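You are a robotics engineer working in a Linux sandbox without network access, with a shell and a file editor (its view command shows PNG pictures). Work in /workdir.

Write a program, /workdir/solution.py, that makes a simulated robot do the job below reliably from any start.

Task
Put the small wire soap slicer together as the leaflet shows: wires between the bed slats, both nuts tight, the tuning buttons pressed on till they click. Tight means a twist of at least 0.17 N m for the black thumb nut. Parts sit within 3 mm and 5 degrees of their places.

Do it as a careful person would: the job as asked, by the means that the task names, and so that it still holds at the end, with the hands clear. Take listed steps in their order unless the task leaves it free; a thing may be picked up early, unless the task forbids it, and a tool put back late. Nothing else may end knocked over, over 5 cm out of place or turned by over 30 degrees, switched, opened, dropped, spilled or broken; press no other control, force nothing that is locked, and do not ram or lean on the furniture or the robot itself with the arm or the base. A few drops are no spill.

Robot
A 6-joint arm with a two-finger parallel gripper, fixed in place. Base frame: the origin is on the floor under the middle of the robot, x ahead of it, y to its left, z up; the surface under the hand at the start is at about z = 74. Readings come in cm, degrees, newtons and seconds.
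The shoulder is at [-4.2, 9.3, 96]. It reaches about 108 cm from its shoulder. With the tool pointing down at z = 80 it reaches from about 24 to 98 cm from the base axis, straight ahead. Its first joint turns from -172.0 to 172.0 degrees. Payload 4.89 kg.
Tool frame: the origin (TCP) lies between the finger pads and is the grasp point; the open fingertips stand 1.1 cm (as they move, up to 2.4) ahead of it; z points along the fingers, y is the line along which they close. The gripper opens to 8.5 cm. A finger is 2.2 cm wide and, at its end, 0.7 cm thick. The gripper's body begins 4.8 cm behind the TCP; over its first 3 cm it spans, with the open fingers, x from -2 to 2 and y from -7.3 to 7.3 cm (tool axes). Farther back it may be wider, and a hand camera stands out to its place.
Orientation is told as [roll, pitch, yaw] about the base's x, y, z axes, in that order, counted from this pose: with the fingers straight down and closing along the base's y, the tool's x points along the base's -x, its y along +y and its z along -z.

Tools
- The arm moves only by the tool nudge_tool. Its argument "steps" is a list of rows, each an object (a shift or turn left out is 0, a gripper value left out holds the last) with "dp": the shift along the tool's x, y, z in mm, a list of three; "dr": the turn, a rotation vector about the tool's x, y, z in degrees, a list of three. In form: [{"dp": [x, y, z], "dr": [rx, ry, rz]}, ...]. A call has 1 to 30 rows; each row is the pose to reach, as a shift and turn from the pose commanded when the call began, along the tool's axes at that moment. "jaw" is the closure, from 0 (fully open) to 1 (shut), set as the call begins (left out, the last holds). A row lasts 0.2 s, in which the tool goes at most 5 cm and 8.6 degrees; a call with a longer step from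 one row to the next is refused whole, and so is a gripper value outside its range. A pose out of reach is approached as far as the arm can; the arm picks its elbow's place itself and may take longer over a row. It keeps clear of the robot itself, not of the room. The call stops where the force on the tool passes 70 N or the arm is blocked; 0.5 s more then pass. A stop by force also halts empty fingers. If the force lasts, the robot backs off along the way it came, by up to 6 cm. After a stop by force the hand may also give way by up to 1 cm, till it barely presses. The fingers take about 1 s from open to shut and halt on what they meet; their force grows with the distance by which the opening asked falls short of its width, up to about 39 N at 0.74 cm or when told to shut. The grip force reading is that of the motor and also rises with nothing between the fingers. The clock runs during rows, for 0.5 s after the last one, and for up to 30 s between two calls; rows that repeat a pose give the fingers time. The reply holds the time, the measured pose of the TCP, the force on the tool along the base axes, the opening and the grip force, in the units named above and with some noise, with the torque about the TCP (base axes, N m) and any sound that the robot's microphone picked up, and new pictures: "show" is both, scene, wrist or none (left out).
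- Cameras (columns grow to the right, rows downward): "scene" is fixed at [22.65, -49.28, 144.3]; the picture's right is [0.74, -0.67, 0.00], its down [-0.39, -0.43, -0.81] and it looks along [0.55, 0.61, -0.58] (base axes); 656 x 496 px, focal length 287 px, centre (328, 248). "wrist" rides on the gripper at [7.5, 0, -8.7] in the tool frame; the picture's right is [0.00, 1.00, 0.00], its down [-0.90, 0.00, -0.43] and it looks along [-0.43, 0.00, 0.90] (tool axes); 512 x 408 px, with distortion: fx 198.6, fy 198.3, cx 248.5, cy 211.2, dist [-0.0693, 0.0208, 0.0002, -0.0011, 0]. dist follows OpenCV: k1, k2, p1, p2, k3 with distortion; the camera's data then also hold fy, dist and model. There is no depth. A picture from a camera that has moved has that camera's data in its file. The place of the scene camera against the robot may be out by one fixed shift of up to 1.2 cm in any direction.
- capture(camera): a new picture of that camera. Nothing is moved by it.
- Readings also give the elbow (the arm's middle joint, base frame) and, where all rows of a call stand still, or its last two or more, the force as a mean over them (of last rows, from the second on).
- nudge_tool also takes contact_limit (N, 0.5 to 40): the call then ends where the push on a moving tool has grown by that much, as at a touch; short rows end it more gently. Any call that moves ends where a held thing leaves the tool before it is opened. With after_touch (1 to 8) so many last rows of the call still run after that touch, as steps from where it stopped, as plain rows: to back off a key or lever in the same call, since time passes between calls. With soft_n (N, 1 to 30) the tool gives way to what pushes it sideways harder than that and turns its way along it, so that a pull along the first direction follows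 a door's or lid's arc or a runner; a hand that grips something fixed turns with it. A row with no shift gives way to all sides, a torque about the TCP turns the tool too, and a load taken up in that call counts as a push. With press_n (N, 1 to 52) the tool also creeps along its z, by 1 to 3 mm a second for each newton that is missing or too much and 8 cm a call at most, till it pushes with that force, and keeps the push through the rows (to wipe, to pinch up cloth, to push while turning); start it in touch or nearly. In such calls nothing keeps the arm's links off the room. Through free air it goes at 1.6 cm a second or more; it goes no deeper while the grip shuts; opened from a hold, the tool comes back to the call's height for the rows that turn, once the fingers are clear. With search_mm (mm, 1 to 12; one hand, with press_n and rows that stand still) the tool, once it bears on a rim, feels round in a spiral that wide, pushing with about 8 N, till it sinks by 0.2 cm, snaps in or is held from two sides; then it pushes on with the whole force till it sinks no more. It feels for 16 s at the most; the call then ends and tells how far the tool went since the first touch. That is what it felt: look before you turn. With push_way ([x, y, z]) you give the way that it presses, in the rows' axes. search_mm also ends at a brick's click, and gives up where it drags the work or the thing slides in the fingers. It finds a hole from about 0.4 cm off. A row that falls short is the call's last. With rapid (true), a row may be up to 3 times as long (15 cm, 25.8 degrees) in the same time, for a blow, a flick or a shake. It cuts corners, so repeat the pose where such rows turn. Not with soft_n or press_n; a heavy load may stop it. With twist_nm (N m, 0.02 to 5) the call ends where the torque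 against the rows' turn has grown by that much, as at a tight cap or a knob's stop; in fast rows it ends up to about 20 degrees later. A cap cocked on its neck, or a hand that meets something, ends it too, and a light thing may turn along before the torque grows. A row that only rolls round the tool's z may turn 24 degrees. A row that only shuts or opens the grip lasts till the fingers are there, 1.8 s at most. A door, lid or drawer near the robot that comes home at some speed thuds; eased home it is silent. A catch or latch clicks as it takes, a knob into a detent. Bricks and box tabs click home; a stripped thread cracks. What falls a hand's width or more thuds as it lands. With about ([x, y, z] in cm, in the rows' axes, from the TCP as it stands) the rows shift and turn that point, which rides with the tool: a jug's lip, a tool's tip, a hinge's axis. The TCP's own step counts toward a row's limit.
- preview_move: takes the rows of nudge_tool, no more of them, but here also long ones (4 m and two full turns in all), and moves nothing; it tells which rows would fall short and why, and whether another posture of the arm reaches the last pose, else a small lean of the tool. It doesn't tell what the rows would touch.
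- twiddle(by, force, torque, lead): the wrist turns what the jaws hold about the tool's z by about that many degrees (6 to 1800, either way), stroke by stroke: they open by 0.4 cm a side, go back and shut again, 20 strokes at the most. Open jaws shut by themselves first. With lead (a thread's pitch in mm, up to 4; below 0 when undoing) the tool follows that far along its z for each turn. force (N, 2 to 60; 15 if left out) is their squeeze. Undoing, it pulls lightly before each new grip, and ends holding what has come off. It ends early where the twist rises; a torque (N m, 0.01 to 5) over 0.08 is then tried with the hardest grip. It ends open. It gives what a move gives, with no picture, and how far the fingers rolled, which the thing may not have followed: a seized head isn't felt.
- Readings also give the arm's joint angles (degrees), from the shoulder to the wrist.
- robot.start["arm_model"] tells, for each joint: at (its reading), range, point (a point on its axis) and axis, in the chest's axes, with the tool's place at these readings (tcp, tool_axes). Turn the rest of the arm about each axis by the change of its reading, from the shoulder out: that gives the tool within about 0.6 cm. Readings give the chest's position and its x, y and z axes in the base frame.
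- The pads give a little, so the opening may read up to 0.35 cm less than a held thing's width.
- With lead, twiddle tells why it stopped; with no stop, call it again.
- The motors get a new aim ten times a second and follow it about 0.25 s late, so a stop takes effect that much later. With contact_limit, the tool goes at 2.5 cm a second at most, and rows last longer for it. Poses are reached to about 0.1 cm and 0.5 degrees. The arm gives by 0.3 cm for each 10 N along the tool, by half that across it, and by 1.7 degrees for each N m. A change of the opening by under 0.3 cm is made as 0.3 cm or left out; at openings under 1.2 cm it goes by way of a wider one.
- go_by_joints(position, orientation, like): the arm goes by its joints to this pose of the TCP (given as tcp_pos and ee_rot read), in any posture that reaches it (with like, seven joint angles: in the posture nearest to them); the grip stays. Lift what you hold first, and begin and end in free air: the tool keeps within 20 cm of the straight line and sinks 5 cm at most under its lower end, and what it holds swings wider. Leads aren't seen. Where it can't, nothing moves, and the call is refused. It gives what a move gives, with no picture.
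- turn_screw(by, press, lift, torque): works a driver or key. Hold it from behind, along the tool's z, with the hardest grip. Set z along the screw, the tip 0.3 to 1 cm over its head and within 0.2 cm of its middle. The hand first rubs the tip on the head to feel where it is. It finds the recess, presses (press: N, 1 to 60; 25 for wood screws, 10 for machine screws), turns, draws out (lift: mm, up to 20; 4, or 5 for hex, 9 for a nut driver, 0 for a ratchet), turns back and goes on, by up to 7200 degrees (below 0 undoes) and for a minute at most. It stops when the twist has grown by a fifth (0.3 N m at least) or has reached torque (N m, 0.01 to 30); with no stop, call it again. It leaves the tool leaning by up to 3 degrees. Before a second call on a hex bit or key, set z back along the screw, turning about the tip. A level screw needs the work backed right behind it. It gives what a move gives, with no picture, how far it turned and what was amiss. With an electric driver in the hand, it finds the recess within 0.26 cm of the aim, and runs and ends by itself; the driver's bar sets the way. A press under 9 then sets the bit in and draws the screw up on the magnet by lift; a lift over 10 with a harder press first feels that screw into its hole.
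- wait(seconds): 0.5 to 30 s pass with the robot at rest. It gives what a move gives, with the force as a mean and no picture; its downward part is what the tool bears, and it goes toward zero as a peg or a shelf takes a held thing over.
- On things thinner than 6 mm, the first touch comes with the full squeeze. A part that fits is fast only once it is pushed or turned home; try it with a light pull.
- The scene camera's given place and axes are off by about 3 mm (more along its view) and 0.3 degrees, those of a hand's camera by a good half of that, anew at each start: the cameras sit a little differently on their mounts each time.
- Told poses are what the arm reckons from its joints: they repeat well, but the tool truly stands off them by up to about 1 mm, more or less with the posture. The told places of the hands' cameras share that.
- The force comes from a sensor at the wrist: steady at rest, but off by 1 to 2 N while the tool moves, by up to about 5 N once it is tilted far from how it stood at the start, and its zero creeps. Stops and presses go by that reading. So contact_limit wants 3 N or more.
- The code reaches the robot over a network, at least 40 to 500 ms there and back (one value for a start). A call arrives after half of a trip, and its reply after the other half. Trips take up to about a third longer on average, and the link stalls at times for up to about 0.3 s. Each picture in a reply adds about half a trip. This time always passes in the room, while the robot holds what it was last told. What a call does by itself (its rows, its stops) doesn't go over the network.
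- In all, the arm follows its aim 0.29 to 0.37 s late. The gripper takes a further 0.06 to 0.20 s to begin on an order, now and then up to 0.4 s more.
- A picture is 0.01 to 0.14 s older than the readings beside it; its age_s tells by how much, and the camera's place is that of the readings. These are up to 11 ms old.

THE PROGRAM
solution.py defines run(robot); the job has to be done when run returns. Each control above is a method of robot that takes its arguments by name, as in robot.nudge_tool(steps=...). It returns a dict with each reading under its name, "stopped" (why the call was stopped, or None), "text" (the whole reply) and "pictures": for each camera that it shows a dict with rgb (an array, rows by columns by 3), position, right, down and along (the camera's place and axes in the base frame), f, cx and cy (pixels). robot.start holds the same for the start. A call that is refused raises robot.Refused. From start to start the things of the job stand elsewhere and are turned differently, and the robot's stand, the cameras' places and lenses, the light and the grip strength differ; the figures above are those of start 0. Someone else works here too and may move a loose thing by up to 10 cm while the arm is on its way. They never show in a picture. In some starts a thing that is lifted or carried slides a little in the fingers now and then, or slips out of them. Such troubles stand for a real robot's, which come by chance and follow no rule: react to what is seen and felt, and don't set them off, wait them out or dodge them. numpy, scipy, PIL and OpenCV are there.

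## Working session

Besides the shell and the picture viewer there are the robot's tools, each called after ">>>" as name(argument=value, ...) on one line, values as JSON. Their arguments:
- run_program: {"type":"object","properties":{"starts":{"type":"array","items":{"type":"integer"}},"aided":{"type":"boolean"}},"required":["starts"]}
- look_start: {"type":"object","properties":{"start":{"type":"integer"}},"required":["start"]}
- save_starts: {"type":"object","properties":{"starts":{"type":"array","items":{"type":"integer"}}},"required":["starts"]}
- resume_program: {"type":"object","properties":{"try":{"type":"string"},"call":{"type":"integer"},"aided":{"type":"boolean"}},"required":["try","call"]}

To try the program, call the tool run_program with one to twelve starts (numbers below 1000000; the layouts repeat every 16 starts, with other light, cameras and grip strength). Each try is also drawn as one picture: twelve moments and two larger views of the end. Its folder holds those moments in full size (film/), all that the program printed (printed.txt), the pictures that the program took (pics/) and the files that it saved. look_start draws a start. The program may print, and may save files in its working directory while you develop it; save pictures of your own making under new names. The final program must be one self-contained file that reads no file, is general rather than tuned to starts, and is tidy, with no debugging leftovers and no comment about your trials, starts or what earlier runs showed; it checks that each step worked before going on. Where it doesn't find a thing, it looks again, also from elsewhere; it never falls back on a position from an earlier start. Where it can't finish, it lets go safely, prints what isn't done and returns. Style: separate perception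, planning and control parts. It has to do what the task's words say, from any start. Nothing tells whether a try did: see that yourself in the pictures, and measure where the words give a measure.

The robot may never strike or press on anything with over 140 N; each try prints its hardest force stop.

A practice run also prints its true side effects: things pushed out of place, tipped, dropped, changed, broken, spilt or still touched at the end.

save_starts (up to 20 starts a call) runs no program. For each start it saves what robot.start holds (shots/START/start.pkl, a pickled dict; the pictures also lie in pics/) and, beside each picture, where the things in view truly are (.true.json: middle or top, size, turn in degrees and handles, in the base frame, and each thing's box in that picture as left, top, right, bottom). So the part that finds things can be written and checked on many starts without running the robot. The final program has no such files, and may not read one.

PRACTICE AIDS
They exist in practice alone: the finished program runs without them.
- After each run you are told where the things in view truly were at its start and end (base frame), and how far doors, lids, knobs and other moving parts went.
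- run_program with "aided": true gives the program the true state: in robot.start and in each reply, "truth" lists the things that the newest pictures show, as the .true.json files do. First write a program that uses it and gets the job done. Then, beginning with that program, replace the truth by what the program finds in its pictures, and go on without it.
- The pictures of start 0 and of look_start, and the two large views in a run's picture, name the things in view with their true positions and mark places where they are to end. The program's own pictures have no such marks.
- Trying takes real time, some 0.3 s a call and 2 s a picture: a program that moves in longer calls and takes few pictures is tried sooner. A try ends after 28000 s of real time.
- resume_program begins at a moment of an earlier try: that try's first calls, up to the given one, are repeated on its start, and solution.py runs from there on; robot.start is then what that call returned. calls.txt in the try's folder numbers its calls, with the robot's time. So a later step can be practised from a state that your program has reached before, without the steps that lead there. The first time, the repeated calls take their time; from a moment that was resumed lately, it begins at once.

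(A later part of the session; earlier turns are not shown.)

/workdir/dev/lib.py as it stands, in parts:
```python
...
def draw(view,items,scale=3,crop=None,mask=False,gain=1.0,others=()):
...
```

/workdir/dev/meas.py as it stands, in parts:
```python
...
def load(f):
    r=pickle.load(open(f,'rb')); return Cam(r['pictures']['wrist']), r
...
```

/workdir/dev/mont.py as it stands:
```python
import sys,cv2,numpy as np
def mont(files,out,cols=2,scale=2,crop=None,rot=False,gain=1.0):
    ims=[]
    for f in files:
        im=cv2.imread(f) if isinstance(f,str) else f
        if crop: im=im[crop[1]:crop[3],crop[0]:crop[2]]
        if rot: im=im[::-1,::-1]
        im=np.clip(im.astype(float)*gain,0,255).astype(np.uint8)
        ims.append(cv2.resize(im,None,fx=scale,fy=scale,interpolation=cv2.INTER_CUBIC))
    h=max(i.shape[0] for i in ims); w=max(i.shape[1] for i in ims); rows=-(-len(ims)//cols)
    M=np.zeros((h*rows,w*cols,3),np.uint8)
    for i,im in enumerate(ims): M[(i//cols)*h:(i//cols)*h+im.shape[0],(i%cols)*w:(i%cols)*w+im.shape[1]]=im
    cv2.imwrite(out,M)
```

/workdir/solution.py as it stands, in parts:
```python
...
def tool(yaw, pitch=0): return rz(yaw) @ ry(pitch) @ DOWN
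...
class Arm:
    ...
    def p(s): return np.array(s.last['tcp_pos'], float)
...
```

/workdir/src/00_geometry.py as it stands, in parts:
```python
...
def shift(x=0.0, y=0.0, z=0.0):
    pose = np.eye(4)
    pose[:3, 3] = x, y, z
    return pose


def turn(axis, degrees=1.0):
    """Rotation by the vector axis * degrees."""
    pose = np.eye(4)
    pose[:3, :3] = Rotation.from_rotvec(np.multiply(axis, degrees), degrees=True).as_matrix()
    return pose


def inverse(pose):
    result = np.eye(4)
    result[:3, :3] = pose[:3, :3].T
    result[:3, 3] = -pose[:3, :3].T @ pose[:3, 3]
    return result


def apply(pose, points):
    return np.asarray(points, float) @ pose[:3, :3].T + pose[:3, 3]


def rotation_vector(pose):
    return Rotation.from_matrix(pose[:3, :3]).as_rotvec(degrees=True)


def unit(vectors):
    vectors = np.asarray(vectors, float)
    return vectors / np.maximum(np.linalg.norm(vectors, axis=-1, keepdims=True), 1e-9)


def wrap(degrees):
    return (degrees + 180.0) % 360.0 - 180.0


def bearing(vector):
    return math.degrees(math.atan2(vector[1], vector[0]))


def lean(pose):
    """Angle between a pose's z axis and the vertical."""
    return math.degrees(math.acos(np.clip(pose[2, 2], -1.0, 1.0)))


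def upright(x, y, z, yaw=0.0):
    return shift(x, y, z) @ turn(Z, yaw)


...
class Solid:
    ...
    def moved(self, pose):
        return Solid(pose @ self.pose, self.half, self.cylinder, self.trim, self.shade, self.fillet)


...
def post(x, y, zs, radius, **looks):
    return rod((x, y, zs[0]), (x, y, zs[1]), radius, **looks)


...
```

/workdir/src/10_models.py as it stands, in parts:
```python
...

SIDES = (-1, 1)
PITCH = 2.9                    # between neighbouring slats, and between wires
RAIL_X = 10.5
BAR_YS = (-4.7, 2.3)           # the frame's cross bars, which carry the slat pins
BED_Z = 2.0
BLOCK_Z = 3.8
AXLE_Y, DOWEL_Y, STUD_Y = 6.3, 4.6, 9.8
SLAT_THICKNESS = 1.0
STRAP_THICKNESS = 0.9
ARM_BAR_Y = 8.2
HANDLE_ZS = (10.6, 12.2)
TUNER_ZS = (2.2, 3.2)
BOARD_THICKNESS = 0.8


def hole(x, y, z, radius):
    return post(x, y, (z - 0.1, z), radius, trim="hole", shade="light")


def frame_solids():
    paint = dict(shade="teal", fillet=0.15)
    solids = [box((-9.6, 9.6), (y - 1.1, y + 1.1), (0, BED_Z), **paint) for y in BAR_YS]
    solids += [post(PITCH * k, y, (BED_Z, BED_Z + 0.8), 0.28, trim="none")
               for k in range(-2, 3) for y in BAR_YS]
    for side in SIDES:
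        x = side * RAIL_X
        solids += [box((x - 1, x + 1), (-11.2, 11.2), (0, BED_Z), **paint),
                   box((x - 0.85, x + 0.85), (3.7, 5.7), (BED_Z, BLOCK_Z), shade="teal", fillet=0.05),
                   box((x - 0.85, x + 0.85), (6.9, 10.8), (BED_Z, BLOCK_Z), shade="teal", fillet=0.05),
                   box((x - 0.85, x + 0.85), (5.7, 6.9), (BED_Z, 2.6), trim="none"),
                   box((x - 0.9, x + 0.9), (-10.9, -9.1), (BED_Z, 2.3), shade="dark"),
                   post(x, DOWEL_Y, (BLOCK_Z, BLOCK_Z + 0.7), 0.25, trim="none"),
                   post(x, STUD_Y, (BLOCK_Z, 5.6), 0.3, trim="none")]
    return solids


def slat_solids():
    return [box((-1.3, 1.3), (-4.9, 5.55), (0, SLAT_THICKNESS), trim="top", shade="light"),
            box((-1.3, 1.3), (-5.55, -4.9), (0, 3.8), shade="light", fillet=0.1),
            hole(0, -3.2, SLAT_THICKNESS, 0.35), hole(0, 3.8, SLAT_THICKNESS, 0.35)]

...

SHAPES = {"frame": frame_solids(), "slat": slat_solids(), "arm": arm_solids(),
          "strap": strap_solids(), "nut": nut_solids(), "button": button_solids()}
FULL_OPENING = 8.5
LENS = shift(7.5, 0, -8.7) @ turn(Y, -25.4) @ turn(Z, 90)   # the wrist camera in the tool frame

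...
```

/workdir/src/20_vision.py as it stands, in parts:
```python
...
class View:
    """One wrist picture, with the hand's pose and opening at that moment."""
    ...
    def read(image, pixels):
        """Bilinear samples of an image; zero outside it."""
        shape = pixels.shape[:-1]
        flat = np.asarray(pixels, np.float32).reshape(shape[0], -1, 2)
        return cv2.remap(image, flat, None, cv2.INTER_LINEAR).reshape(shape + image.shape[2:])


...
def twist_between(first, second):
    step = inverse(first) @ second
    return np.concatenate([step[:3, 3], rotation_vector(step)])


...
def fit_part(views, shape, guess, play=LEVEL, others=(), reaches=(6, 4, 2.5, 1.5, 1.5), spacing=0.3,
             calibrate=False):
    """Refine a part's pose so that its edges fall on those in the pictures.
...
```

View /workdir/pics/a.png

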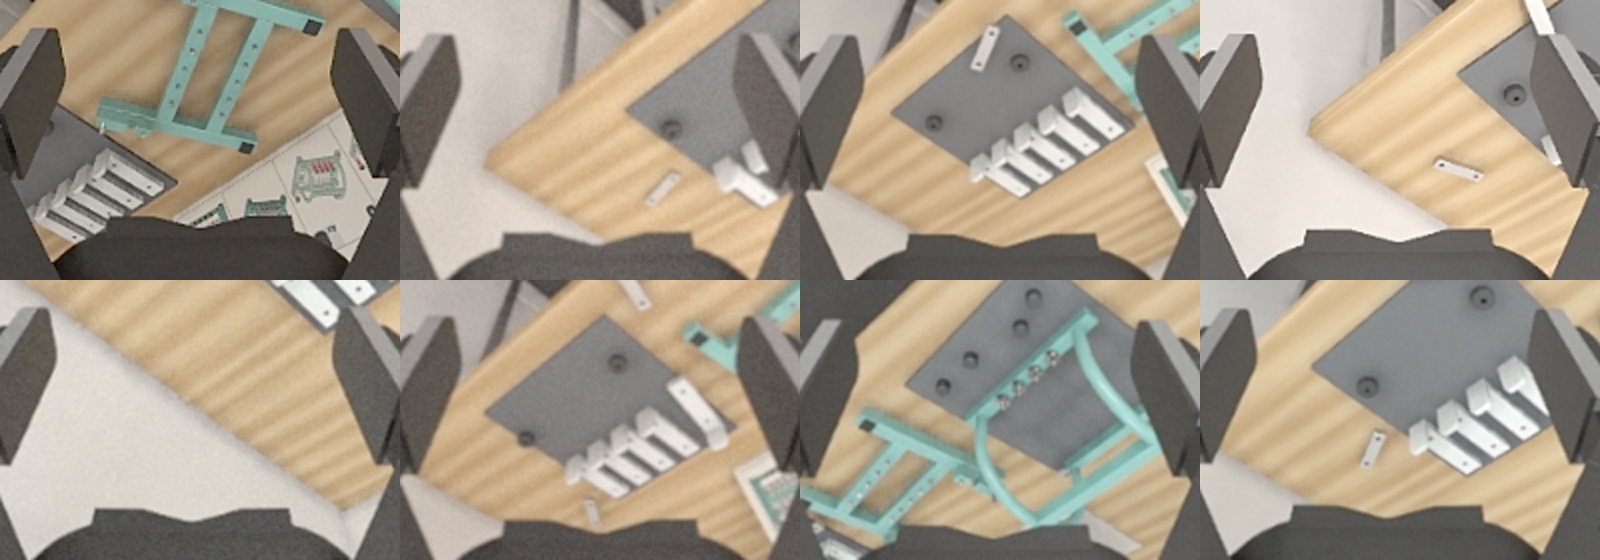

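```bash
cd /workdir; python3 - <<'EOF'
s=open('src/10_models.py').read()
a=s.index("SIDES = (-1, 1)"); b=s.index("SHAPES = {")
s=s[:a]+'''SIDES = (-1, 1)
PITCH = 2.85                   # between neighbouring slats, and between wires
RAIL_X = 10.39
BAR_YS = (-4.38, 2.42)         # the frame's cross bars, which carry the slat pins
BED_Z, PAD_Z, BLOCK_Z, STUD_Z = 2.2, 2.58, 3.97, 5.57
PIN_HEIGHT = 0.8
DOWEL_Y, AXLE_Y, STUD_Y = 4.71, 6.45, 9.91
SLAT_HOLE_YS = (-3.04, 3.76)
SLAT_STOP_YS = (-5.55, -4.85)
SLAT_STOP_Z = 3.8
PLATE = 0.9                    # thickness of a slat and of a strap
ARM_BAR_Y = 8.1
HANDLE_ZS = (10.85, 12.4)
TUNER_ZS = (2.1, 3.1)
KNOB_HEIGHT = 1.5              # of a nut and of a button
BOARD_THICKNESS = 0.8


def hole(x, y, z, radius):
    return post(x, y, (z - 0.1, z), radius, trim="hole", shade="light")


def frame_solids():
    tube, block = dict(shade="teal", fillet=0.3), dict(shade="teal", fillet=0.08)
    solids = [box((-9.4, 9.4), (y - 1.17, y + 1.17), (0.28, BED_Z), **tube) for y in BAR_YS]
    solids += [post(PITCH * k, y, (BED_Z, BED_Z + PIN_HEIGHT), 0.29, trim="none")
               for k in range(-2, 3) for y in BAR_YS]
    for side in SIDES:
        x = side * RAIL_X
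        solids += [box((side * 9.3, side * 11.54), (-11.2, 11.2), (0.24, BED_Z), **tube),
                   box((side * 9.46, side * 11.23), (3.84, 5.84), (BED_Z, BLOCK_Z), **block),
                   box((side * 9.46, side * 11.23), (7.07, 10.83), (BED_Z, BLOCK_Z), **block),
                   box((side * 9.46, side * 11.23), (5.84, 7.07), (BED_Z, 2.8), trim="none", shade="teal"),
                   box((side * 9.38, side * 11.2), (-10.67, -8.9), (BED_Z, PAD_Z), shade="dark", fillet=0.05),
                   post(x, DOWEL_Y, (BLOCK_Z, BLOCK_Z + 0.7), 0.28, trim="none"),
                   post(x, STUD_Y, (BLOCK_Z, STUD_Z), 0.28, trim="none")]
    return solids


def slat_solids():
    return [box((-1.3, 1.3), (SLAT_STOP_YS[1], 5.55), (0, PLATE), trim="top", shade="light"),
            box((-1.28, 1.28), SLAT_STOP_YS, (0, SLAT_STOP_Z), shade="light", fillet=0.1),
            *(hole(0, y, PLATE, 0.315) for y in SLAT_HOLE_YS)]


def arm_solids():
    tube = dict(shade="teal", fillet=0.25)
    solids = [box((-10.9, 10.9), (-ARM_BAR_Y - 1.08, -ARM_BAR_Y + 1.08), (0.15, 1.6), **tube),
              box((-9.4, 9.4), (ARM_BAR_Y - 1.08, ARM_BAR_Y + 1.08), (0.15, 1.6), **tube),
              box((-8.3, 8.3), (-0.88, 0.88), HANDLE_ZS, **tube),
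              rod((-11.3, ARM_BAR_Y, 0.8), (11.3, ARM_BAR_Y, 0.8), 0.5, trim="none")]
    for k in range(4):
        solids += [post(PITCH * (k - 1.5), -ARM_BAR_Y, (1.6, TUNER_ZS[0]), 0.8, trim="none"),
                   post(PITCH * (k - 1.5), -ARM_BAR_Y, TUNER_ZS, 0.28, trim="none")]
    for side in SIDES:
        bow = [(ARM_BAR_Y * math.cos(a), 3.6 + 8.08 * math.sin(a)) for a in np.linspace(0, math.pi, 15)]
        bow = [(side * 8.42, y, z) for y, z in [(ARM_BAR_Y, 1.5), *bow, (-ARM_BAR_Y, 1.5)]]
        solids += [rod(start, end, 0.65, trim="sides", shade="teal") for start, end in zip(bow, bow[1:])]
    return solids


def strap_solids():
    return [box((-0.79, 0.79), (-3.49, 3.49), (0, PLATE), trim="top"),
            *(hole(0, side * (STUD_Y - DOWEL_Y) / 2, PLATE, 0.35) for side in SIDES)]


def nut_solids():
    return [post(0, 0, (0, KNOB_HEIGHT), 1.26, shade="dark", fillet=0.08), hole(0, 0, KNOB_HEIGHT, 0.31)]


def button_solids():
    return [post(0, 0, (0, KNOB_HEIGHT), 0.9, shade="dark", fillet=0.15)]


'''+s[b:]
s=s.replace("LENS = shift(7.5, 0, -8.7)","LENS = shift(7.5, 0, -8.8)")
open('src/10_models.py','w').write(s)
EOF
cat > src/40_kinematics.py <<'EOF'
# ======================================================================================
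# Planning: what the arm can reach, and paths between poses
# ======================================================================================

POINTING_DOWN = turn(Y, 180)


def hand_pose(position, yaw, pitch=0.0):
    """The hand pointing down with its camera facing the heading yaw, then tipped forward."""
    return upright(*position, yaw) @ turn(Y, -pitch) @ POINTING_DOWN


class Kinematics:
    """Closed-form postures of the six-joint arm, elbow up and wrist above the tool."""
    ROLL_LIMIT = 165.0

    def __init__(self, start):
        model = start["arm_model"]
        points, axes = np.array(model["point"], float), np.array(model["axis"], float)
        chest, across = np.array(start["chest position"], float), axes[1]

        def span(first, second):
            return np.linalg.norm(np.cross(second - first, across))

        self.base = chest + points[0] * (1, 1, 0) + points[1] * Z
        self.upper, self.fore = span(points[1], points[3]), span(points[3], points[4])
        wrist = points[5] + axes[5] * ((points[6] - points[5]) @ axes[5])
        self.offset = (wrist - points[0]) @ across
        self.link = span(points[4], wrist)
        self.hand = np.linalg.norm(np.array(model["tcp"]) - wrist)

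    def posture(self, tool):
        """The first joint's angle, the last joint's angle, and the reach (cm) to spare."""
        wrist = tool[:3, 3] - self.hand * tool[:3, 2] - self.base
        radius = max(math.hypot(wrist[0], wrist[1]), self.offset + 1.0)
        pan = bearing(wrist) - math.degrees(math.asin(self.offset / radius))
        across = turn(Z, pan)[:3, 1]
        outward = unit(np.cross(tool[:3, 2], across))
        stretch = np.linalg.norm(np.cross(wrist - self.link * outward, across))
        roll = math.degrees(math.atan2(-outward @ tool[:3, 1], -outward @ tool[:3, 0]))
        return pan, roll, min(self.upper + self.fore - 0.25 - stretch, stretch - 22.0)

    def spare(self, tool):
        """Reach to spare (cm); negative where the pose is out of reach or the last joint at its end."""
        _, roll, reach = self.posture(tool)
        return reach if abs(roll) <= self.ROLL_LIMIT else -abs(roll) / 10

    def between(self, first, second, share):
        """A pose on the way from first to second, along which the last joint never wraps round."""
        tilts, yaws = [], []
        for pose in (first, second):
            axis = np.cross(-Z, pose[:3, 2])
            tilts.append(unit(axis) * math.degrees(math.atan2(np.linalg.norm(axis), -pose[2, 2])))
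            yaw = bearing((turn(-tilts[-1]) @ pose)[:3, 0] * -1)
            pan, roll, _ = self.posture(pose)
            yaws.append(pan - roll + wrap(yaw - pan + roll))
        position, tilt, yaw = ((1 - share) * a + share * b for a, b in ((first[:3, 3], second[:3, 3]), tilts, yaws))
        return shift(*position) @ turn(tilt) @ turn(Z, yaw) @ POINTING_DOWN

    def path(self, first, second, speed=4.4, spin=7.5):
        """Poses for one row each (speed in cm, spin in degrees a row), easing in and out."""
        samples = [self.between(first, second, share) for share in np.linspace(0, 1, 9)]
        angle = sum(gap(a, b)[1] for a, b in zip(samples, samples[1:]))
        rows = max(gap(first, second)[0] / speed, angle / spin)
        weights = np.ones(max(1, math.ceil(rows + (1 if rows > 0.3 else 0))))
        weights[[0, -1]] = 0.5
        return [self.between(first, second, share) for share in np.cumsum(weights) / weights.sum()]


EOF
cat > src/60_hand.py <<'EOF'
# ======================================================================================
# Control: the hand
# ======================================================================================

class Hand:
    """Moves the tool to poses in the base frame and keeps the latest readings."""

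    def __init__(self, robot):
        self.robot, self.reading = robot, robot.start
        self.kinematics = Kinematics(robot.start)
        self.aim = self.pose
        self.mount = np.eye(4)

    @property
    def pose(self):
        pose = shift(*self.reading["tcp_pos"])
        pose[:3, :3] = Rotation.from_euler("xyz", self.reading["ee_rot"], degrees=True).as_matrix()
        return pose @ POINTING_DOWN

    @property
    def opening(self):
        return float(np.clip(self.reading["width"], 0.0, FULL_OPENING))

    @property
    def force(self):
        return np.array(self.reading.get("mean force", self.reading["ft_force"]), float)

    def follow(self, poses, opening=None, **options):
        """Go through the poses, one row each. Returns why the robot stopped early, or None."""
        if opening is not None:
            options["jaw"] = float(np.clip(1 - opening / FULL_OPENING, 0.0, 1.0))
        while poses:
            back = inverse(self.aim)
            count = next((k for k, pose in enumerate(poses[:30]) if gap(self.aim, pose)[1] > 150), 30)
            steps = [back @ pose for pose in poses[:count]]
            self.reading = self.robot.nudge_tool(
                steps=[{"dp": (10 * step[:3, 3]).tolist(), "dr": rotation_vector(step).tolist()} for step in steps],
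                **options)
            if self.reading["stopped"] or "press_n" in options:
                self.aim = self.pose
                return self.reading["stopped"]
            self.aim, poses = poses[len(steps) - 1], poses[count:]
        return None

    def move(self, *goals, speed=4.4, **options):
        """Go straight from goal to goal."""
        poses = [self.aim]
        for goal in goals:
            poses += self.kinematics.path(poses[-1], goal, speed)
        return self.follow(poses[1:], **options)

    def rest(self, rows=2, **options):
        return self.follow([self.aim] * rows, **options)

    def look(self):
        self.rest(1, show="wrist")
        return View(self.reading["pictures"]["wrist"], self.pose, self.opening, self.mount)


EOF
cat > dev/build.py <<'EOF'
import glob,sys
src=''.join(open(f).read() for f in sorted(glob.glob('/workdir/src/*.py')))
for extra in sys.argv[1:]: src+='\n\n'+open(extra).read()
open('/workdir/solution.py','w').write(src.rstrip()+'\n')
compile(src,'solution.py','exec')
EOF
cat > dev/dbg.py <<'EOF'
import pickle as _pk
np.set_printoptions(precision=3,suppress=True,linewidth=160)
def show(p): return '[%.2f %.2f %.2f|%.1f %.1f]'%(*p[:3,3],bearing(p[:3,0]),lean(p))
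_look=Hand.look; _n=[0]
def _look2(self,*a,**k):
    v=_look(self,*a,**k); _n[0]+=1
    pic=dict(self.reading['pictures']['wrist']); pic['rgb']=np.asarray(pic['rgb'],np.uint8)
    _pk.dump(dict(pic=pic,tool=v.tool,opening=v.opening,mount=v.mount,truth=self.reading.get('truth'),t=self.reading['t']),open('v%03d.pkl'%_n[0],'wb')); v.n=_n[0]
    return v
Hand.look=_look2
def truths(r):
    T={}
    for t in r['truth']:
        k={'slicer frame':'frame','four wire arm':'arm','bed slat':'slat','bearing strap':'strap','black thumb nut':'nut','tuning button':'button'}.get(t['name'])
        if k: T.setdefault(k,[]).append(upright(*t['centre'][:2],t['foot_top_z'][0],t['yaw']))
    return T
EOF
cat >> dev/lib.py <<'EOF'
def lv(f):
    r=pickle.load(open(f,'rb')); v=View(r['pic'],r['tool'],r['opening'],r['mount']); v.truth=r['truth']; v.t=r['t']; return v
EOF
cat > dev/e1.py <<'EOF'
def run(robot):
    h=Hand(robot); K=h.kinematics; T=truths(robot.start); print(vars(K), K.posture(h.pose), robot.start['joint angles'])
    F=T['frame'][0]; c=apply(F,(0,0,13)); pan=bearing(c)-10
    def err(tag): print(tag,'aim->meas',twist_between(h.aim,h.pose),'F',h.force,h.reading['wrist_torque'],'w',h.opening,'t',h.reading['t'])
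    h.move(hand_pose(c+(0,0,10),45),opening=1.0); vs=[]
    for y in (0,-120,120):
        h.move(hand_pose(c,pan+y)); err('moved'); vs.append(h.look()); err('looked'); h.rest(4); err('rest'); print(K.posture(h.pose),h.reading['joint angles'])
    f=fit_part(vs,SHAPES['frame'],F,calibrate=True); h.mount=vs[0].mount; F=f.pose; print(show(F),f,twist_between(np.eye(4),h.mount))
    S=T['slat'][0]
    G=hand_pose((0,-5.2,3.95),0)
    h.move(shift(0,0,8)@S@G,opening=2.5); v=h.look(); f=fit_part([v],SHAPES['slat'],S); print('slat',show(f.pose),f.support)
    h.move(shift(0,0,3.5)@f.pose@G); v2=h.look(); f=fit_part([v2],SHAPES['slat'],f.pose); S=f.pose; print('slat',show(f.pose),f.support)
    h.move(S@G,speed=1.5); err('down'); h.rest(5,opening=0); err('shut'); print(h.reading['text'])
    inhand=inverse(h.pose)@S
    h.move(shift(0,0,6)@h.aim); err('lifted')
    seat=F@shift(-2*PITCH,BAR_YS[0]-SLAT_HOLE_YS[0],BED_Z)
    hover=lambda d: shift(0,0,1.5)@seat@shift(*d)@inverse(inhand)
    h.move(shift(0,0,4)@hover((0,0,0)),hover((0,0,0))); v=h.look()
    fs=[s.moved(F) for s in SHAPES['frame']]
    f=fit_part([v],SHAPES['slat'],v.tool@inhand,play=(.3,.1,.1,2,2,2),others=fs); print('inhand',twist_between(v.tool@inhand,f.pose),f.support,f.count); inhand=inverse(v.tool)@f.pose
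    f=fit_part([v],SHAPES['frame'],F,others=[s.moved(v.tool@inhand) for s in SHAPES['slat']]); print('frame',twist_between(F,f.pose),f.support,f.count)
    for d in [(0,0),(.05,0),(-.05,0),(0,.05),(0,-.05),(.1,0),(-.1,0),(0,.1),(0,-.1),(.15,0),(-.15,0),(0,.15),(0,-.15),(0,0)]:
        h.move(hover((*d,-.5))); h.rest(2); f0=h.force; t0=h.reading['t']; a=h.aim
        st=h.follow([shift(0,0,-.15*k)@a for k in range(1,10)],contact_limit=4)
        print(d,'rel',twist_between(seat,h.pose@inhand),'F',h.force-f0,h.reading['wrist_torque'],'dt %.1f'%(h.reading['t']-t0),st and st[:18])
        h.move(hover((*d,-.5)))
    v=h.look(); f=fit_part([v],SHAPES['slat'],v.tool@inhand,play=(.3,.1,.1,2,2,2),others=fs); print('inhand',twist_between(v.tool@inhand,f.pose),f.support,f.count)
    h.follow([shift(0,0,-.15*k)@a for k in range(1,10)],contact_limit=4); h.rest(3,opening=2); print(h.reading['text']); h.move(shift(0,0,8)@h.aim); h.look()
EOF
python3 dev/build.py dev/dbg.py dev/e1.py
```

```text
(no output)
```

>>> run_program(starts=[11], aided=true)

```text
start 11: the program ran to its end; ended at 144 s after 85 calls; force stops 0; side effects: none; picture: runs/008_start11/film.png
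truly, at the start (base frame, cm): slicer frame middle [55.8, 44.1, 76.8], turned -46.0 degrees; four wire arm middle [37.7, 67.7, 81.0], turned -37.0 degrees; bed slat middle [75.2, 37.6, 76.7], turned -45.0 degrees; bed slat middle [78.5, 34.3, 76.7], turned -45.0 degrees; bed slat middle [81.8, 30.9, 76.7], turned -45.0 degrees; bed slat middle [85.2, 27.6, 76.7], turned -45.0 degrees; bed slat middle [88.5, 24.3, 76.7], turned -45.0 degrees; bearing strap middle [89.4, 13.3, 74.4], turned 44.0 degrees; bearing strap middle [60.0, 20.9, 75.0], turned 104.0 degrees; tuning button middle [22.6, 61.2, 75.5], turned -37.0 degrees; tuning button middle [25.7, 59.4, 75.5], turned -161.0 degrees; tuning button middle [31.4, 54.6, 75.5], turned -37.0 degrees; tuning button middle [35.8, 51.3, 75.5], turned -37.0 degrees; black thumb nut middle [64.6, 25.7, 75.5], turned 148.0 degrees; black thumb nut middle [77.5, 14.6, 75.5], turned -45.0 degrees
truly, at the end (base frame, cm): slicer frame middle [55.8, 44.1, 76.8], turned -46.0 degrees; four wire arm middle [37.7, 67.7, 81.0], turned -37.0 degrees; bed slat middle [75.2, 37.6, 76.7], turned -45.0 degrees; bed slat middle [78.5, 34.3, 76.7], turned -45.0 degrees; bed slat middle [81.8, 30.9, 76.7], turned -45.0 degrees; bed slat middle [85.2, 27.6, 76.7], turned -45.0 degrees; bed slat middle [88.5, 24.3, 76.7], turned -45.0 degrees; bearing strap middle [89.4, 13.3, 74.4], turned 44.0 degrees; bearing strap middle [60.0, 20.9, 75.0], turned 104.0 degrees; tuning button middle [35.8, 51.3, 75.5], turned -37.0 degrees; black thumb nut middle [64.6, 25.7, 75.5], turned 148.0 degrees; black thumb nut middle [77.5, 14.6, 75.5], turned -45.0 degrees; slicer arm board middle [35.5, 64.7, 74.4], turned -37.0 degrees
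bow: [37.61, 19.59, 116.49]
joints allow a turn about the tool's z of: [160.0, -180.0]
chest position: [-0.01, 0.01, 96.0]
chest axes: [[1.0, 0.0, 0.0], [0.0, 1.0, 0.0], [0.0, 0.0, 1.0]]
lifted aim->meas [ 14.556  14.406  -0.023   0.059   0.087 -66.257] F [-0.1  0.3 -0.1] [-0.06, 0.03, -0.01] w 0.0 t 47.5
inhand [ 0.127  0.002  0.021  0.965  0.161 -0.663] 0.05589869174985278 50
frame [ 0.013 -0.036 -0.005 -0.007  0.003  0.053] 0.886126246846595 241
(0, 0) rel [ 4.699 -4.443 -0.337 -0.047 -0.197 66.316] F [-0.43 -0.11 -0.45] [0.05, 0.03, 0.04] dt 2.5 None
(0.05, 0) rel [ 4.705 -4.422 -0.267 -0.047 -0.197 66.316] F [-0.3   0.15  0.55] [-0.05, 0.04, 0.0] dt 2.5 None
(-0.05, 0) rel [ 4.699 -4.443 -0.297 -0.047 -0.197 66.316] F [ 0.04 -0.14  0.23] [-0.01, 0.05, 0.01] dt 2.6 None
(0, 0.05) rel [ 4.677 -4.422 -0.287 -0.047 -0.197 66.316] F [ 0.04 -0.47  0.3 ] [0.05, 0.04, 0.01] dt 2.6 None
(0, -0.05) rel [ 4.741 -4.456 -0.307 -0.047 -0.197 66.316] F [-0.08 -0.37  0.9 ] [0.04, 0.05, 0.01] dt 2.6 None
(0.1, 0) rel [ 4.738 -4.315 -0.337 -0.047 -0.197 66.316] F [0.1  0.03 0.4 ] [0.02, 0.04, 0.0] dt 2.5 None
(-0.1, 0) rel [ 4.608 -4.509 -0.297 -0.047 -0.197 66.316] F [-0.05 -0.36  0.17] [0.02, 0.04, -0.01] dt 2.5 None
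(0, 0.1) rel [ 4.591 -4.368 -0.267 -0.047 -0.197 66.316] F [0.35 0.45 0.45] [-0.01, 0.06, 0.01] dt 2.5 None
(0, -0.1) rel [ 4.805 -4.448 -0.267 -0.047 -0.197 66.316] F [-0.3  -0.11  0.56] [0.01, 0.05, -0.01] dt 2.6 None
(0.15, 0) rel [ 4.744 -4.251 -0.337 -0.047 -0.197 66.316] F [0.54 0.19 0.4 ] [0.01, 0.08, 0.0] dt 2.5 None
(-0.15, 0) rel [ 4.624 -4.565 -0.297 -0.047 -0.197 66.316] F [-0.46  0.14  0.21] [-0.03, 0.0, 0.02] dt 2.6 None
(0, 0.15) rel [ 4.576 -4.326 -0.307 -0.047 -0.197 66.316] F [-0.14  0.32  0.16] [0.04, 0.06, 0.01] dt 2.5 None
(0, -0.15) rel [ 4.848 -4.489 -0.267 -0.047 -0.197 66.316] F [0.23 0.04 0.35] [0.01, 0.05, -0.01] dt 2.6 None
(0, 0) rel [ 4.685 -4.458 -0.257 -0.047 -0.197 66.316] F [0.15 0.17 0.46] [0.02, 0.04, 0.01] dt 2.6 None
inhand [-0.077  0.016 -0.011 -0.281 -0.172  0.071] 0.2198993224700254 51
t: 141.3
tcp_pos: [33.82, 44.33, 79.59]
ee_rot: [-0.7, 1.0, 86.9]
ft_force: [-0.1, -0.2, 0.2]
mean force: [-0.13, -0.13, 0.14]
wrist_torque: [0.03, 0.01, 0.02]
width: 1.99
grasp_force: 0.0
joint angles: [43.6, 23.6, 0.0, 119.0, 142.4, 91.2, -43.3]
elbow: [17.8, 12.19, 135.01]
joints allow a turn about the tool's z of: [210.0, -130.0]
chest position: [-0.01, 0.01, 96.0]
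chest axes: [[1.0, 0.0, 0.0], [0.0, 1.0, 0.0], [0.0, 0.0, 1.0]]
```

```bash
cd /workdir; head -c 3300 runs/008_start11/printed.txt
```

```text
{'base': array([ 5.99,  0.01, 96.  ]), 'upper': np.float64(42.502299002325586), 'fore': np.float64(39.19738311112451), 'offset': np.float64(13.394828), 'link': np.float64(9.99657977112896), 'hand': np.float64(24.203027167693715)} (16.70356374696379, -16.70353972318213, np.float64(19.712549785384645)) [16.7, -11.6, 0.0, 118.8, 107.2, 90.0, 16.7]
moved aim->meas [-0.015  0.049  0.01  -0.1   -0.1   -0.08 ] F [ 0.3 -0.1 -0.1] [0.01, 0.09, 0.01] w 1.01 t 4.0
looked aim->meas [-0.028  0.03   0.04  -0.1   -0.     0.02 ] F [ 0.28 -0.25  0.07] [0.02, 0.06, 0.01] w 1.01 t 5.0
rest aim->meas [-0.028  0.03   0.04  -0.1   -0.     0.02 ] F [ 0.3  -0.26  0.05] [0.02, 0.06, 0.01] w 1.01 t 6.6
(29.886323553789524, -1.5863259686670017, np.float64(24.218503164332894)) [29.9, 31.4, 0.0, 91.2, 122.6, 89.9, 1.6]
moved aim->meas [ 0.214 -0.196  0.02   0.     0.    62.62 ] F [ 0.5 -0.6 -0.2] [0.07, 0.09, -0.02] w 1.01 t 13.4
looked aim->meas [ 0.205 -0.186  0.01   0.     0.    62.62 ] F [ 0.33 -0.5  -0.19] [0.08, 0.1, -0.02] w 1.01 t 14.5
rest aim->meas [ 0.205 -0.186  0.02   0.     0.    62.62 ] F [ 0.32 -0.47 -0.19] [0.06, 0.07, -0.02] w 1.01 t 16.2
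(30.136405946381164, 175.56359405361883, np.float64(24.232124935533882)) [30.1, 31.4, 0.0, 91.1, 122.5, 90.0, -175.5]
moved aim->meas [ -0.043  -0.032  -0.03    0.116   0.177 -66.38 ] F [ 0.  -0.1 -0.1] [-0.01, 0.04, 0.0] w 1.01 t 29.4
looked aim->meas [ -0.052  -0.027  -0.03    0.116   0.177 -66.38 ] F [ 0.06 -0.16 -0.08] [0.0, 0.05, 0.0] w 1.01 t 30.4
rest aim->meas [ -0.052  -0.027  -0.03    0.116   0.177 -66.38 ] F [ 0.06 -0.19 -0.09] [-0.01, 0.06, 0.0] w 1.01 t 32.1
(29.94244070765462, -175.24246955928925, np.float64(24.30498796449416)) [29.9, 31.3, 0.0, 91.4, 122.8, 90.0, 175.3]
[55.70 44.10 74.00|-46.2 0.0] Fit(pose=array([[ 0.692,  0.722,  0.   , 55.701],
       [-0.722,  0.692,  0.   , 44.099],
       [-0.   , -0.   ,  1.   , 74.002],
       [ 0.   ,  0.   ,  0.   ,  1.   ]]), support=0.9548601413153286, count=977, error=0.31126288086114473) [-0.025  0.122  0.246 -0.015 -0.075 -0.037]
slat [75.11 37.64 74.80|-45.0 0.0] 0.9444444444444444
slat [75.11 37.59 74.80|-45.1 0.0] 1.0
down aim->meas [ 14.542  14.392   0.037   0.059   0.087 -66.257] F [-0.1  0.   0.2] [-0.01, 0.03, 0.01] w 2.54 t 43.9
shut aim->meas [ 14.535  14.399   0.017   0.059   0.087 -66.157] F [ 0.01  0.11 -0.06] [-0.02, 0.06, 0.02] w 0.0 t 46.1
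t: 46.1
tcp_pos: [71.35, 54.38, 78.73]
ee_rot: [0.0, 0.1, 21.1]
ft_force: [0.1, 0.1, -0.2]
mean force: [0.01, 0.11, -0.06]
wrist_torque: [-0.02, 0.06, 0.02]
width: 0.0
grasp_force: 16.8
joint angles: [30.7, 61.2, 0.0, 49.1, 110.1, 90.0, 9.6]
elbow: [37.61, 19.59, 116.49]
joints allow a turn about the tool's z of: [160.0, -180.0]
chest position: [-0.01, 0.01, 96.0]
chest axes: [[1.0, 0.0, 0.0], [0.0, 1.0, 0.0], [0.0, 0.0, 1.0]]
lifted aim->meas [ 14.556  14.406  -0.023   0.059   0.087 -66.257] F [-0.1  0.3 -0.1] [-0.06, 0.03, -0.01] w 0.0 t 47.5
inhand [ 0.127  0.002  0.021  0.965  0.161 -0.663] 0.05589869174985278 50
frame [ 0.013 -0.036 -0.005 -0.007  0.003  0.053] 0.886126246846595 241
(0, 0) rel [ 4.699 -4.443 -0.337 -0.047 -0.197 66.316] F [-0.43 -0.11 -0.45] [0.05, 0.03, 0.04] dt 2.5 None
(0.05, 0) rel [ 4.705 -4.422 -0.267 -0.047 -0.197 66.316] F [-0.3   0.15  0.55] [-0.05, 0.04, 0.0] dt 2.5 None
```

```bash
cd /workdir; python3 - <<'EOF'
s=open('src/40_kinematics.py').read()
s=s.replace("math.atan2(-outward @ tool[:3, 1], -outward @ tool[:3, 0])","math.atan2(outward @ tool[:3, 1], -outward @ tool[:3, 0])")
open('src/40_kinematics.py','w').write(s)
s=open('src/60_hand.py').read()
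s=s.replace("""            self.aim, poses = poses[len(steps) - 1], poses[count:]
""","""            self.aim, poses = poses[len(steps) - 1], poses[count:]
            distance, angle = gap(self.aim, self.pose)
            if distance > 2.0 or angle > 5.0:
                raise RuntimeError("the hand did not arrive")
""")
open('src/60_hand.py','w').write(s)
s=open('dev/e1.py').read()
s=s.replace("print(show(F),f,","print(show(F),f.support,").replace("; print(h.reading['text'])","").replace("print(vars(K), ","print(")
s=s.replace("err('moved'); vs.append(h.look()); err('looked'); h.rest(4); err('rest');","vs.append(h.look()); err('looked');")
open('dev/e1.py','w').write(s)
EOF
python3 dev/build.py dev/dbg.py dev/e1.py
```

```text
(no output)
```

>>> run_program(starts=[11], aided=true)

```text
start 11: the program ran to its end; ended at 114 s after 79 calls; force stops 0; side effects: none; picture: runs/009_start11/film.png
truly, at the start (base frame, cm): slicer frame middle [55.8, 44.1, 76.8], turned -46.0 degrees; four wire arm middle [37.7, 67.7, 81.0], turned -37.0 degrees; bed slat middle [75.2, 37.6, 76.7], turned -45.0 degrees; bed slat middle [78.5, 34.3, 76.7], turned -45.0 degrees; bed slat middle [81.8, 30.9, 76.7], turned -45.0 degrees; bed slat middle [85.2, 27.6, 76.7], turned -45.0 degrees; bed slat middle [88.5, 24.3, 76.7], turned -45.0 degrees; bearing strap middle [89.4, 13.3, 74.4], turned 44.0 degrees; bearing strap middle [60.0, 20.9, 75.0], turned 104.0 degrees; tuning button middle [22.6, 61.2, 75.5], turned -37.0 degrees; tuning button middle [25.7, 59.4, 75.5], turned -161.0 degrees; tuning button middle [31.4, 54.6, 75.5], turned -37.0 degrees; tuning button middle [35.8, 51.3, 75.5], turned -37.0 degrees; black thumb nut middle [64.6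, 25.7, 75.5], turned 148.0 degrees; black thumb nut middle [77.5, 14.6, 75.5], turned -45.0 degrees
truly, at the end (base frame, cm): slicer frame middle [55.8, 44.1, 76.8], turned -46.0 degrees; four wire arm middle [37.7, 67.7, 81.0], turned -37.0 degrees; bed slat middle [51.1, 47.3, 78.6], turned -44.0 degrees; bed slat middle [78.5, 34.3, 76.7], turned -45.0 degrees; bed slat middle [81.8, 30.9, 76.7], turned -45.0 degrees; bed slat middle [85.2, 27.6, 76.7], turned -45.0 degrees; bed slat middle [88.5, 24.3, 76.7], turned -45.0 degrees; bearing strap middle [89.4, 13.3, 74.4], turned 44.0 degrees; bearing strap middle [60.0, 20.9, 75.0], turned 104.0 degrees; tuning button middle [35.8, 51.3, 75.5], turned -37.0 degrees; black thumb nut middle [64.6, 25.7, 75.5], turned 148.0 degrees; black thumb nut middle [77.5, 14.6, 75.5], turned -45.0 degrees; slicer arm board middle [35.5, 64.7, 74.4], turned -37.0 degrees; slicer parts board middle [77.1, 26.2, 74.4], turned -45.0 degrees; soap slicer leaflet middle [75.2, 70.8, 87.3], turned -46.0 degrees
22.5, 90.3, -118.4]
[55.69 44.10 74.00|-46.3 0.0] 0.96504707369027 [ 0.015  0.048  0.238 -0.186 -0.149 -0.075]
slat [75.10 37.61 74.80|-44.9 0.0] 0.8617886178861789
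slat [75.12 37.62 74.80|-45.0 0.0] 0.956140350877193
down aim->meas [ 0.05   0.006 -0.012 -0.099  0.298 -0.319] F [0.2 0.1 0.2] [-0.01, 0.06, 0.04] w 2.54 t 31.9
shut aim->meas [ 0.057 -0.002 -0.002 -0.1    0.298  0.181] F [0.32 0.25 0.17] [-0.03, 0.06, 0.03] w 0.66 t 34.3
lifted aim->meas [ 0.064 -0.037 -0.002 -0.     0.298  0.18 ] F [ 0.2 -0.2 -0.9] [0.02, 0.07, 0.0] w 0.66 t 35.7
inhand [-0.098 -0.083 -0.033  0.618 -0.636 -2.464] 0.536286442947249 105
frame [-0.035  0.072 -0.002 -0.002 -0.005  0.462] 0.8125 112
(0, 0) rel [-0.01  -0.031  0.737  0.314 -0.035 -0.031] F [ 0.11 -0.22  0.52] [-0.07, 0.07, 0.0] dt 1.6 stopped in row 5: 
(0.05, 0) rel [ 0.067  0.056  0.685 -0.389  0.038 -0.12 ] F [-0.01  0.46  0.66] [-0.04, 0.04, -0.01] dt 1.7 stopped in row 5: 
(-0.05, 0) rel [-0.037 -0.04   0.731  0.014 -0.047  0.274] F [0.04 0.34 0.79] [-0.03, 0.03, 0.0] dt 1.6 stopped in row 5: 
(0, 0.05) rel [-0.016  0.04   0.721  0.014 -0.047 -0.226] F [ 0.07 -0.06  0.86] [-0.01, 0.04, 0.0] dt 1.6 stopped in row 5: 
(0, -0.05) rel [-0.096 -0.007  0.737  0.31   0.066  0.369] F [ 0.17 -0.1   0.48] [-0.01, 0.08, 0.0] dt 1.7 stopped in row 5: 
(0.1, 0) rel [ 0.116  0.056  0.686 -0.393  0.137 -0.119] F [-0.32  0.05  0.85] [0.07, 0.0, 0.04] dt 1.7 stopped in row 5: 
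(-0.1, 0) rel [-0.072 -0.04   0.727  0.31   0.065 -0.131] F [ 0.04 -0.03  0.9 ] [-0.01, 0.05, 0.02] dt 1.7 stopped in row 5: 
(0, 0.1) rel [ 0.065  0.141  0.709  0.122 -0.243 -0.128] F [ 0.34 -0.13  0.42] [0.01, 0.05, 0.0] dt 1.6 stopped in row 5: 
(0, -0.1) rel [-0.043 -0.067  0.713 -0.193  0.145 -0.123] F [ 0.12 -0.63  0.76] [0.09, 0.01, 0.03] dt 1.7 stopped in row 5: 
(0.15, 0) rel [ 0.145 -0.015  0.703 -0.194  0.144  0.377] F [0.27 0.04 0.71] [0.08, 0.0, -0.01] dt 1.6 stopped in row 5: 
(-0.15, 0) rel [-0.08   0.003  0.729  0.122 -0.243 -0.128] F [-0.49 -0.06  1.14] [0.05, -0.02, 0.02] dt 1.6 stopped in row 5: 
(0, 0.15) rel [-0.061  0.095  0.712 -0.093  0.149 -0.125] F [-0.37 -0.72  1.29] [0.08, -0.01, -0.01] dt 1.5 stopped in row 5: 
(0, -0.15) rel [ 0.063 -0.072  0.703 -0.193  0.145 -0.123] F [ 0.4  -0.04  0.72] [0.05, 0.06, -0.01] dt 1.6 stopped in row 5: 
(0, 0) rel [ 0.005 -0.082  0.719  0.123 -0.242  0.372] F [0.26 0.05 0.81] [0.05, 0.09, 0.0] dt 1.6 stopped in row 5: 
inhand [-0.041  0.017  0.016  0.338 -0.37  -0.214] 0.5002291270208575 107
```

```bash
cd /workdir; head -c 900 runs/009_start11/printed.txt; cat > /tmp/t.py <<'EOF'
exec(open('/workdir/dev/lib.py').read())
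d='runs/009_start11/'
v=lv(d+'v006.pkl'); G=hand_pose((0,-5.2,3.95),0); F=upright(55.69,44.10,74,-46.3)
P=v.tool@inverse(G)
mont([draw(v,[(SHAPES['slat'],P),(SHAPES['frame'],F)],4,(170,130,430,300)),draw(lv(d+'v008.pkl'),[],4,(170,130,430,300))],'pics/a.png',2,.9)
EOF
python3 /tmp/t.py
```

```text
(16.70356374696379, 16.70353972318213, np.float64(19.712549785384645)) [16.7, -11.6, 0.0, 118.8, 107.2, 90.0, 16.7]
looked aim->meas [-0.001  0.045 -0.01  -0.1    0.1    0.02 ] F [ 0.38 -0.26 -0.01] [0.02, 0.09, 0.0] w 1.01 t 5.0
(29.898432090349253, 1.5984322261518522, np.float64(24.182234273354993)) [29.9, 31.4, 0.0, 91.1, 122.4, 89.9, 1.6]
looked aim->meas [ 0.029 -0.031 -0.01  -0.     0.2    0.12 ] F [ 0.16 -0.37  0.13] [0.05, 0.02, 0.02] w 1.05 t 10.2
(29.870125593176038, 121.67028157148115, np.float64(24.293528739849215)) [29.9, 31.3, 0.0, 91.4, 122.7, 89.8, 121.6]
looked aim->meas [-0.029  0.03  -0.02  -0.1    0.2   -0.08 ] F [ 0.07 -0.1   0.22] [0.01, 0.02, 0.0] w 1.05 t 19.5
(29.990306408505703, -118.40953309594468, np.float64(24.247059625575268)) [30.0, 31.3, 0.0, 91.2, 122.5, 90.3, -118.4]
[55.69 44.10 74.00|-46.3 0.0] 0.96504707369027 [ 0.015  0.048  0.238 -0.186 -0.149 -0.07
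```

View /workdir/pics/a.png

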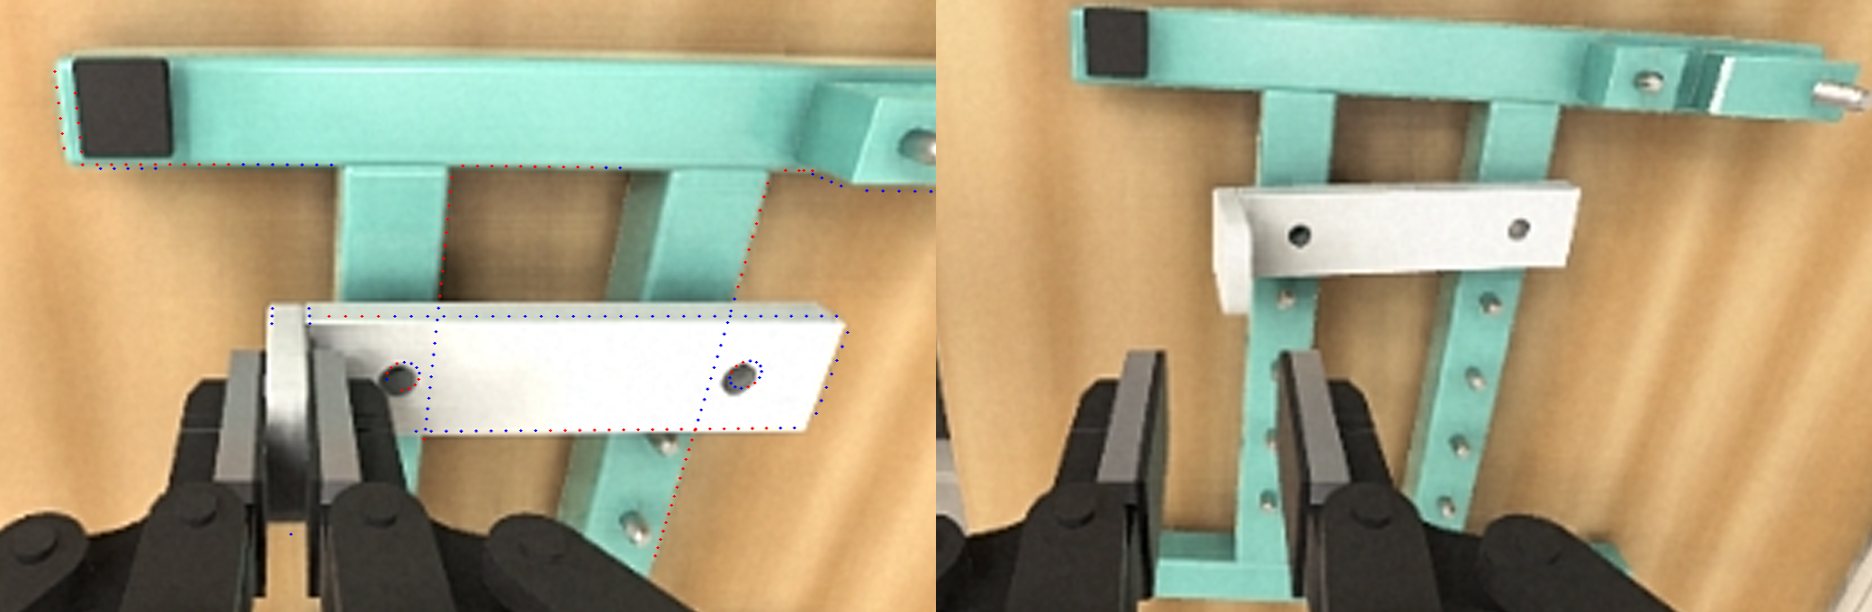

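```bash
cd /workdir; cat > dev/e2.py <<'EOF'
def run(robot):
    h=Hand(robot); P=hand_pose((52,46,85),-46); h.move(P)
    def pr(tag): print(tag,twist_between(P,h.pose),h.reading['joint angles'])
    pr('start')
    for k in (1,2,3,4,5,6,5,4,3,2,1,0,-1,-2):
        h.follow([P@turn(Z,.15*k)]); pr('yaw %.2f'%(.15*k))
    for k in (0,1,2,3,4,5,4,3,2,1,0,-1):
        h.follow([P@shift(.03*k,0,0)]); pr('x %.2f'%(.03*k))
    for k in (0,1,2,3,4,5,4,3,2,1,0):
        h.follow([P@shift(0,0,.2*k)]); pr('z %.2f'%(.2*k))
    for k in range(3): h.rest(5); pr('rest')
EOF
python3 dev/build.py dev/dbg.py dev/e2.py
```

```text
(no output)
```

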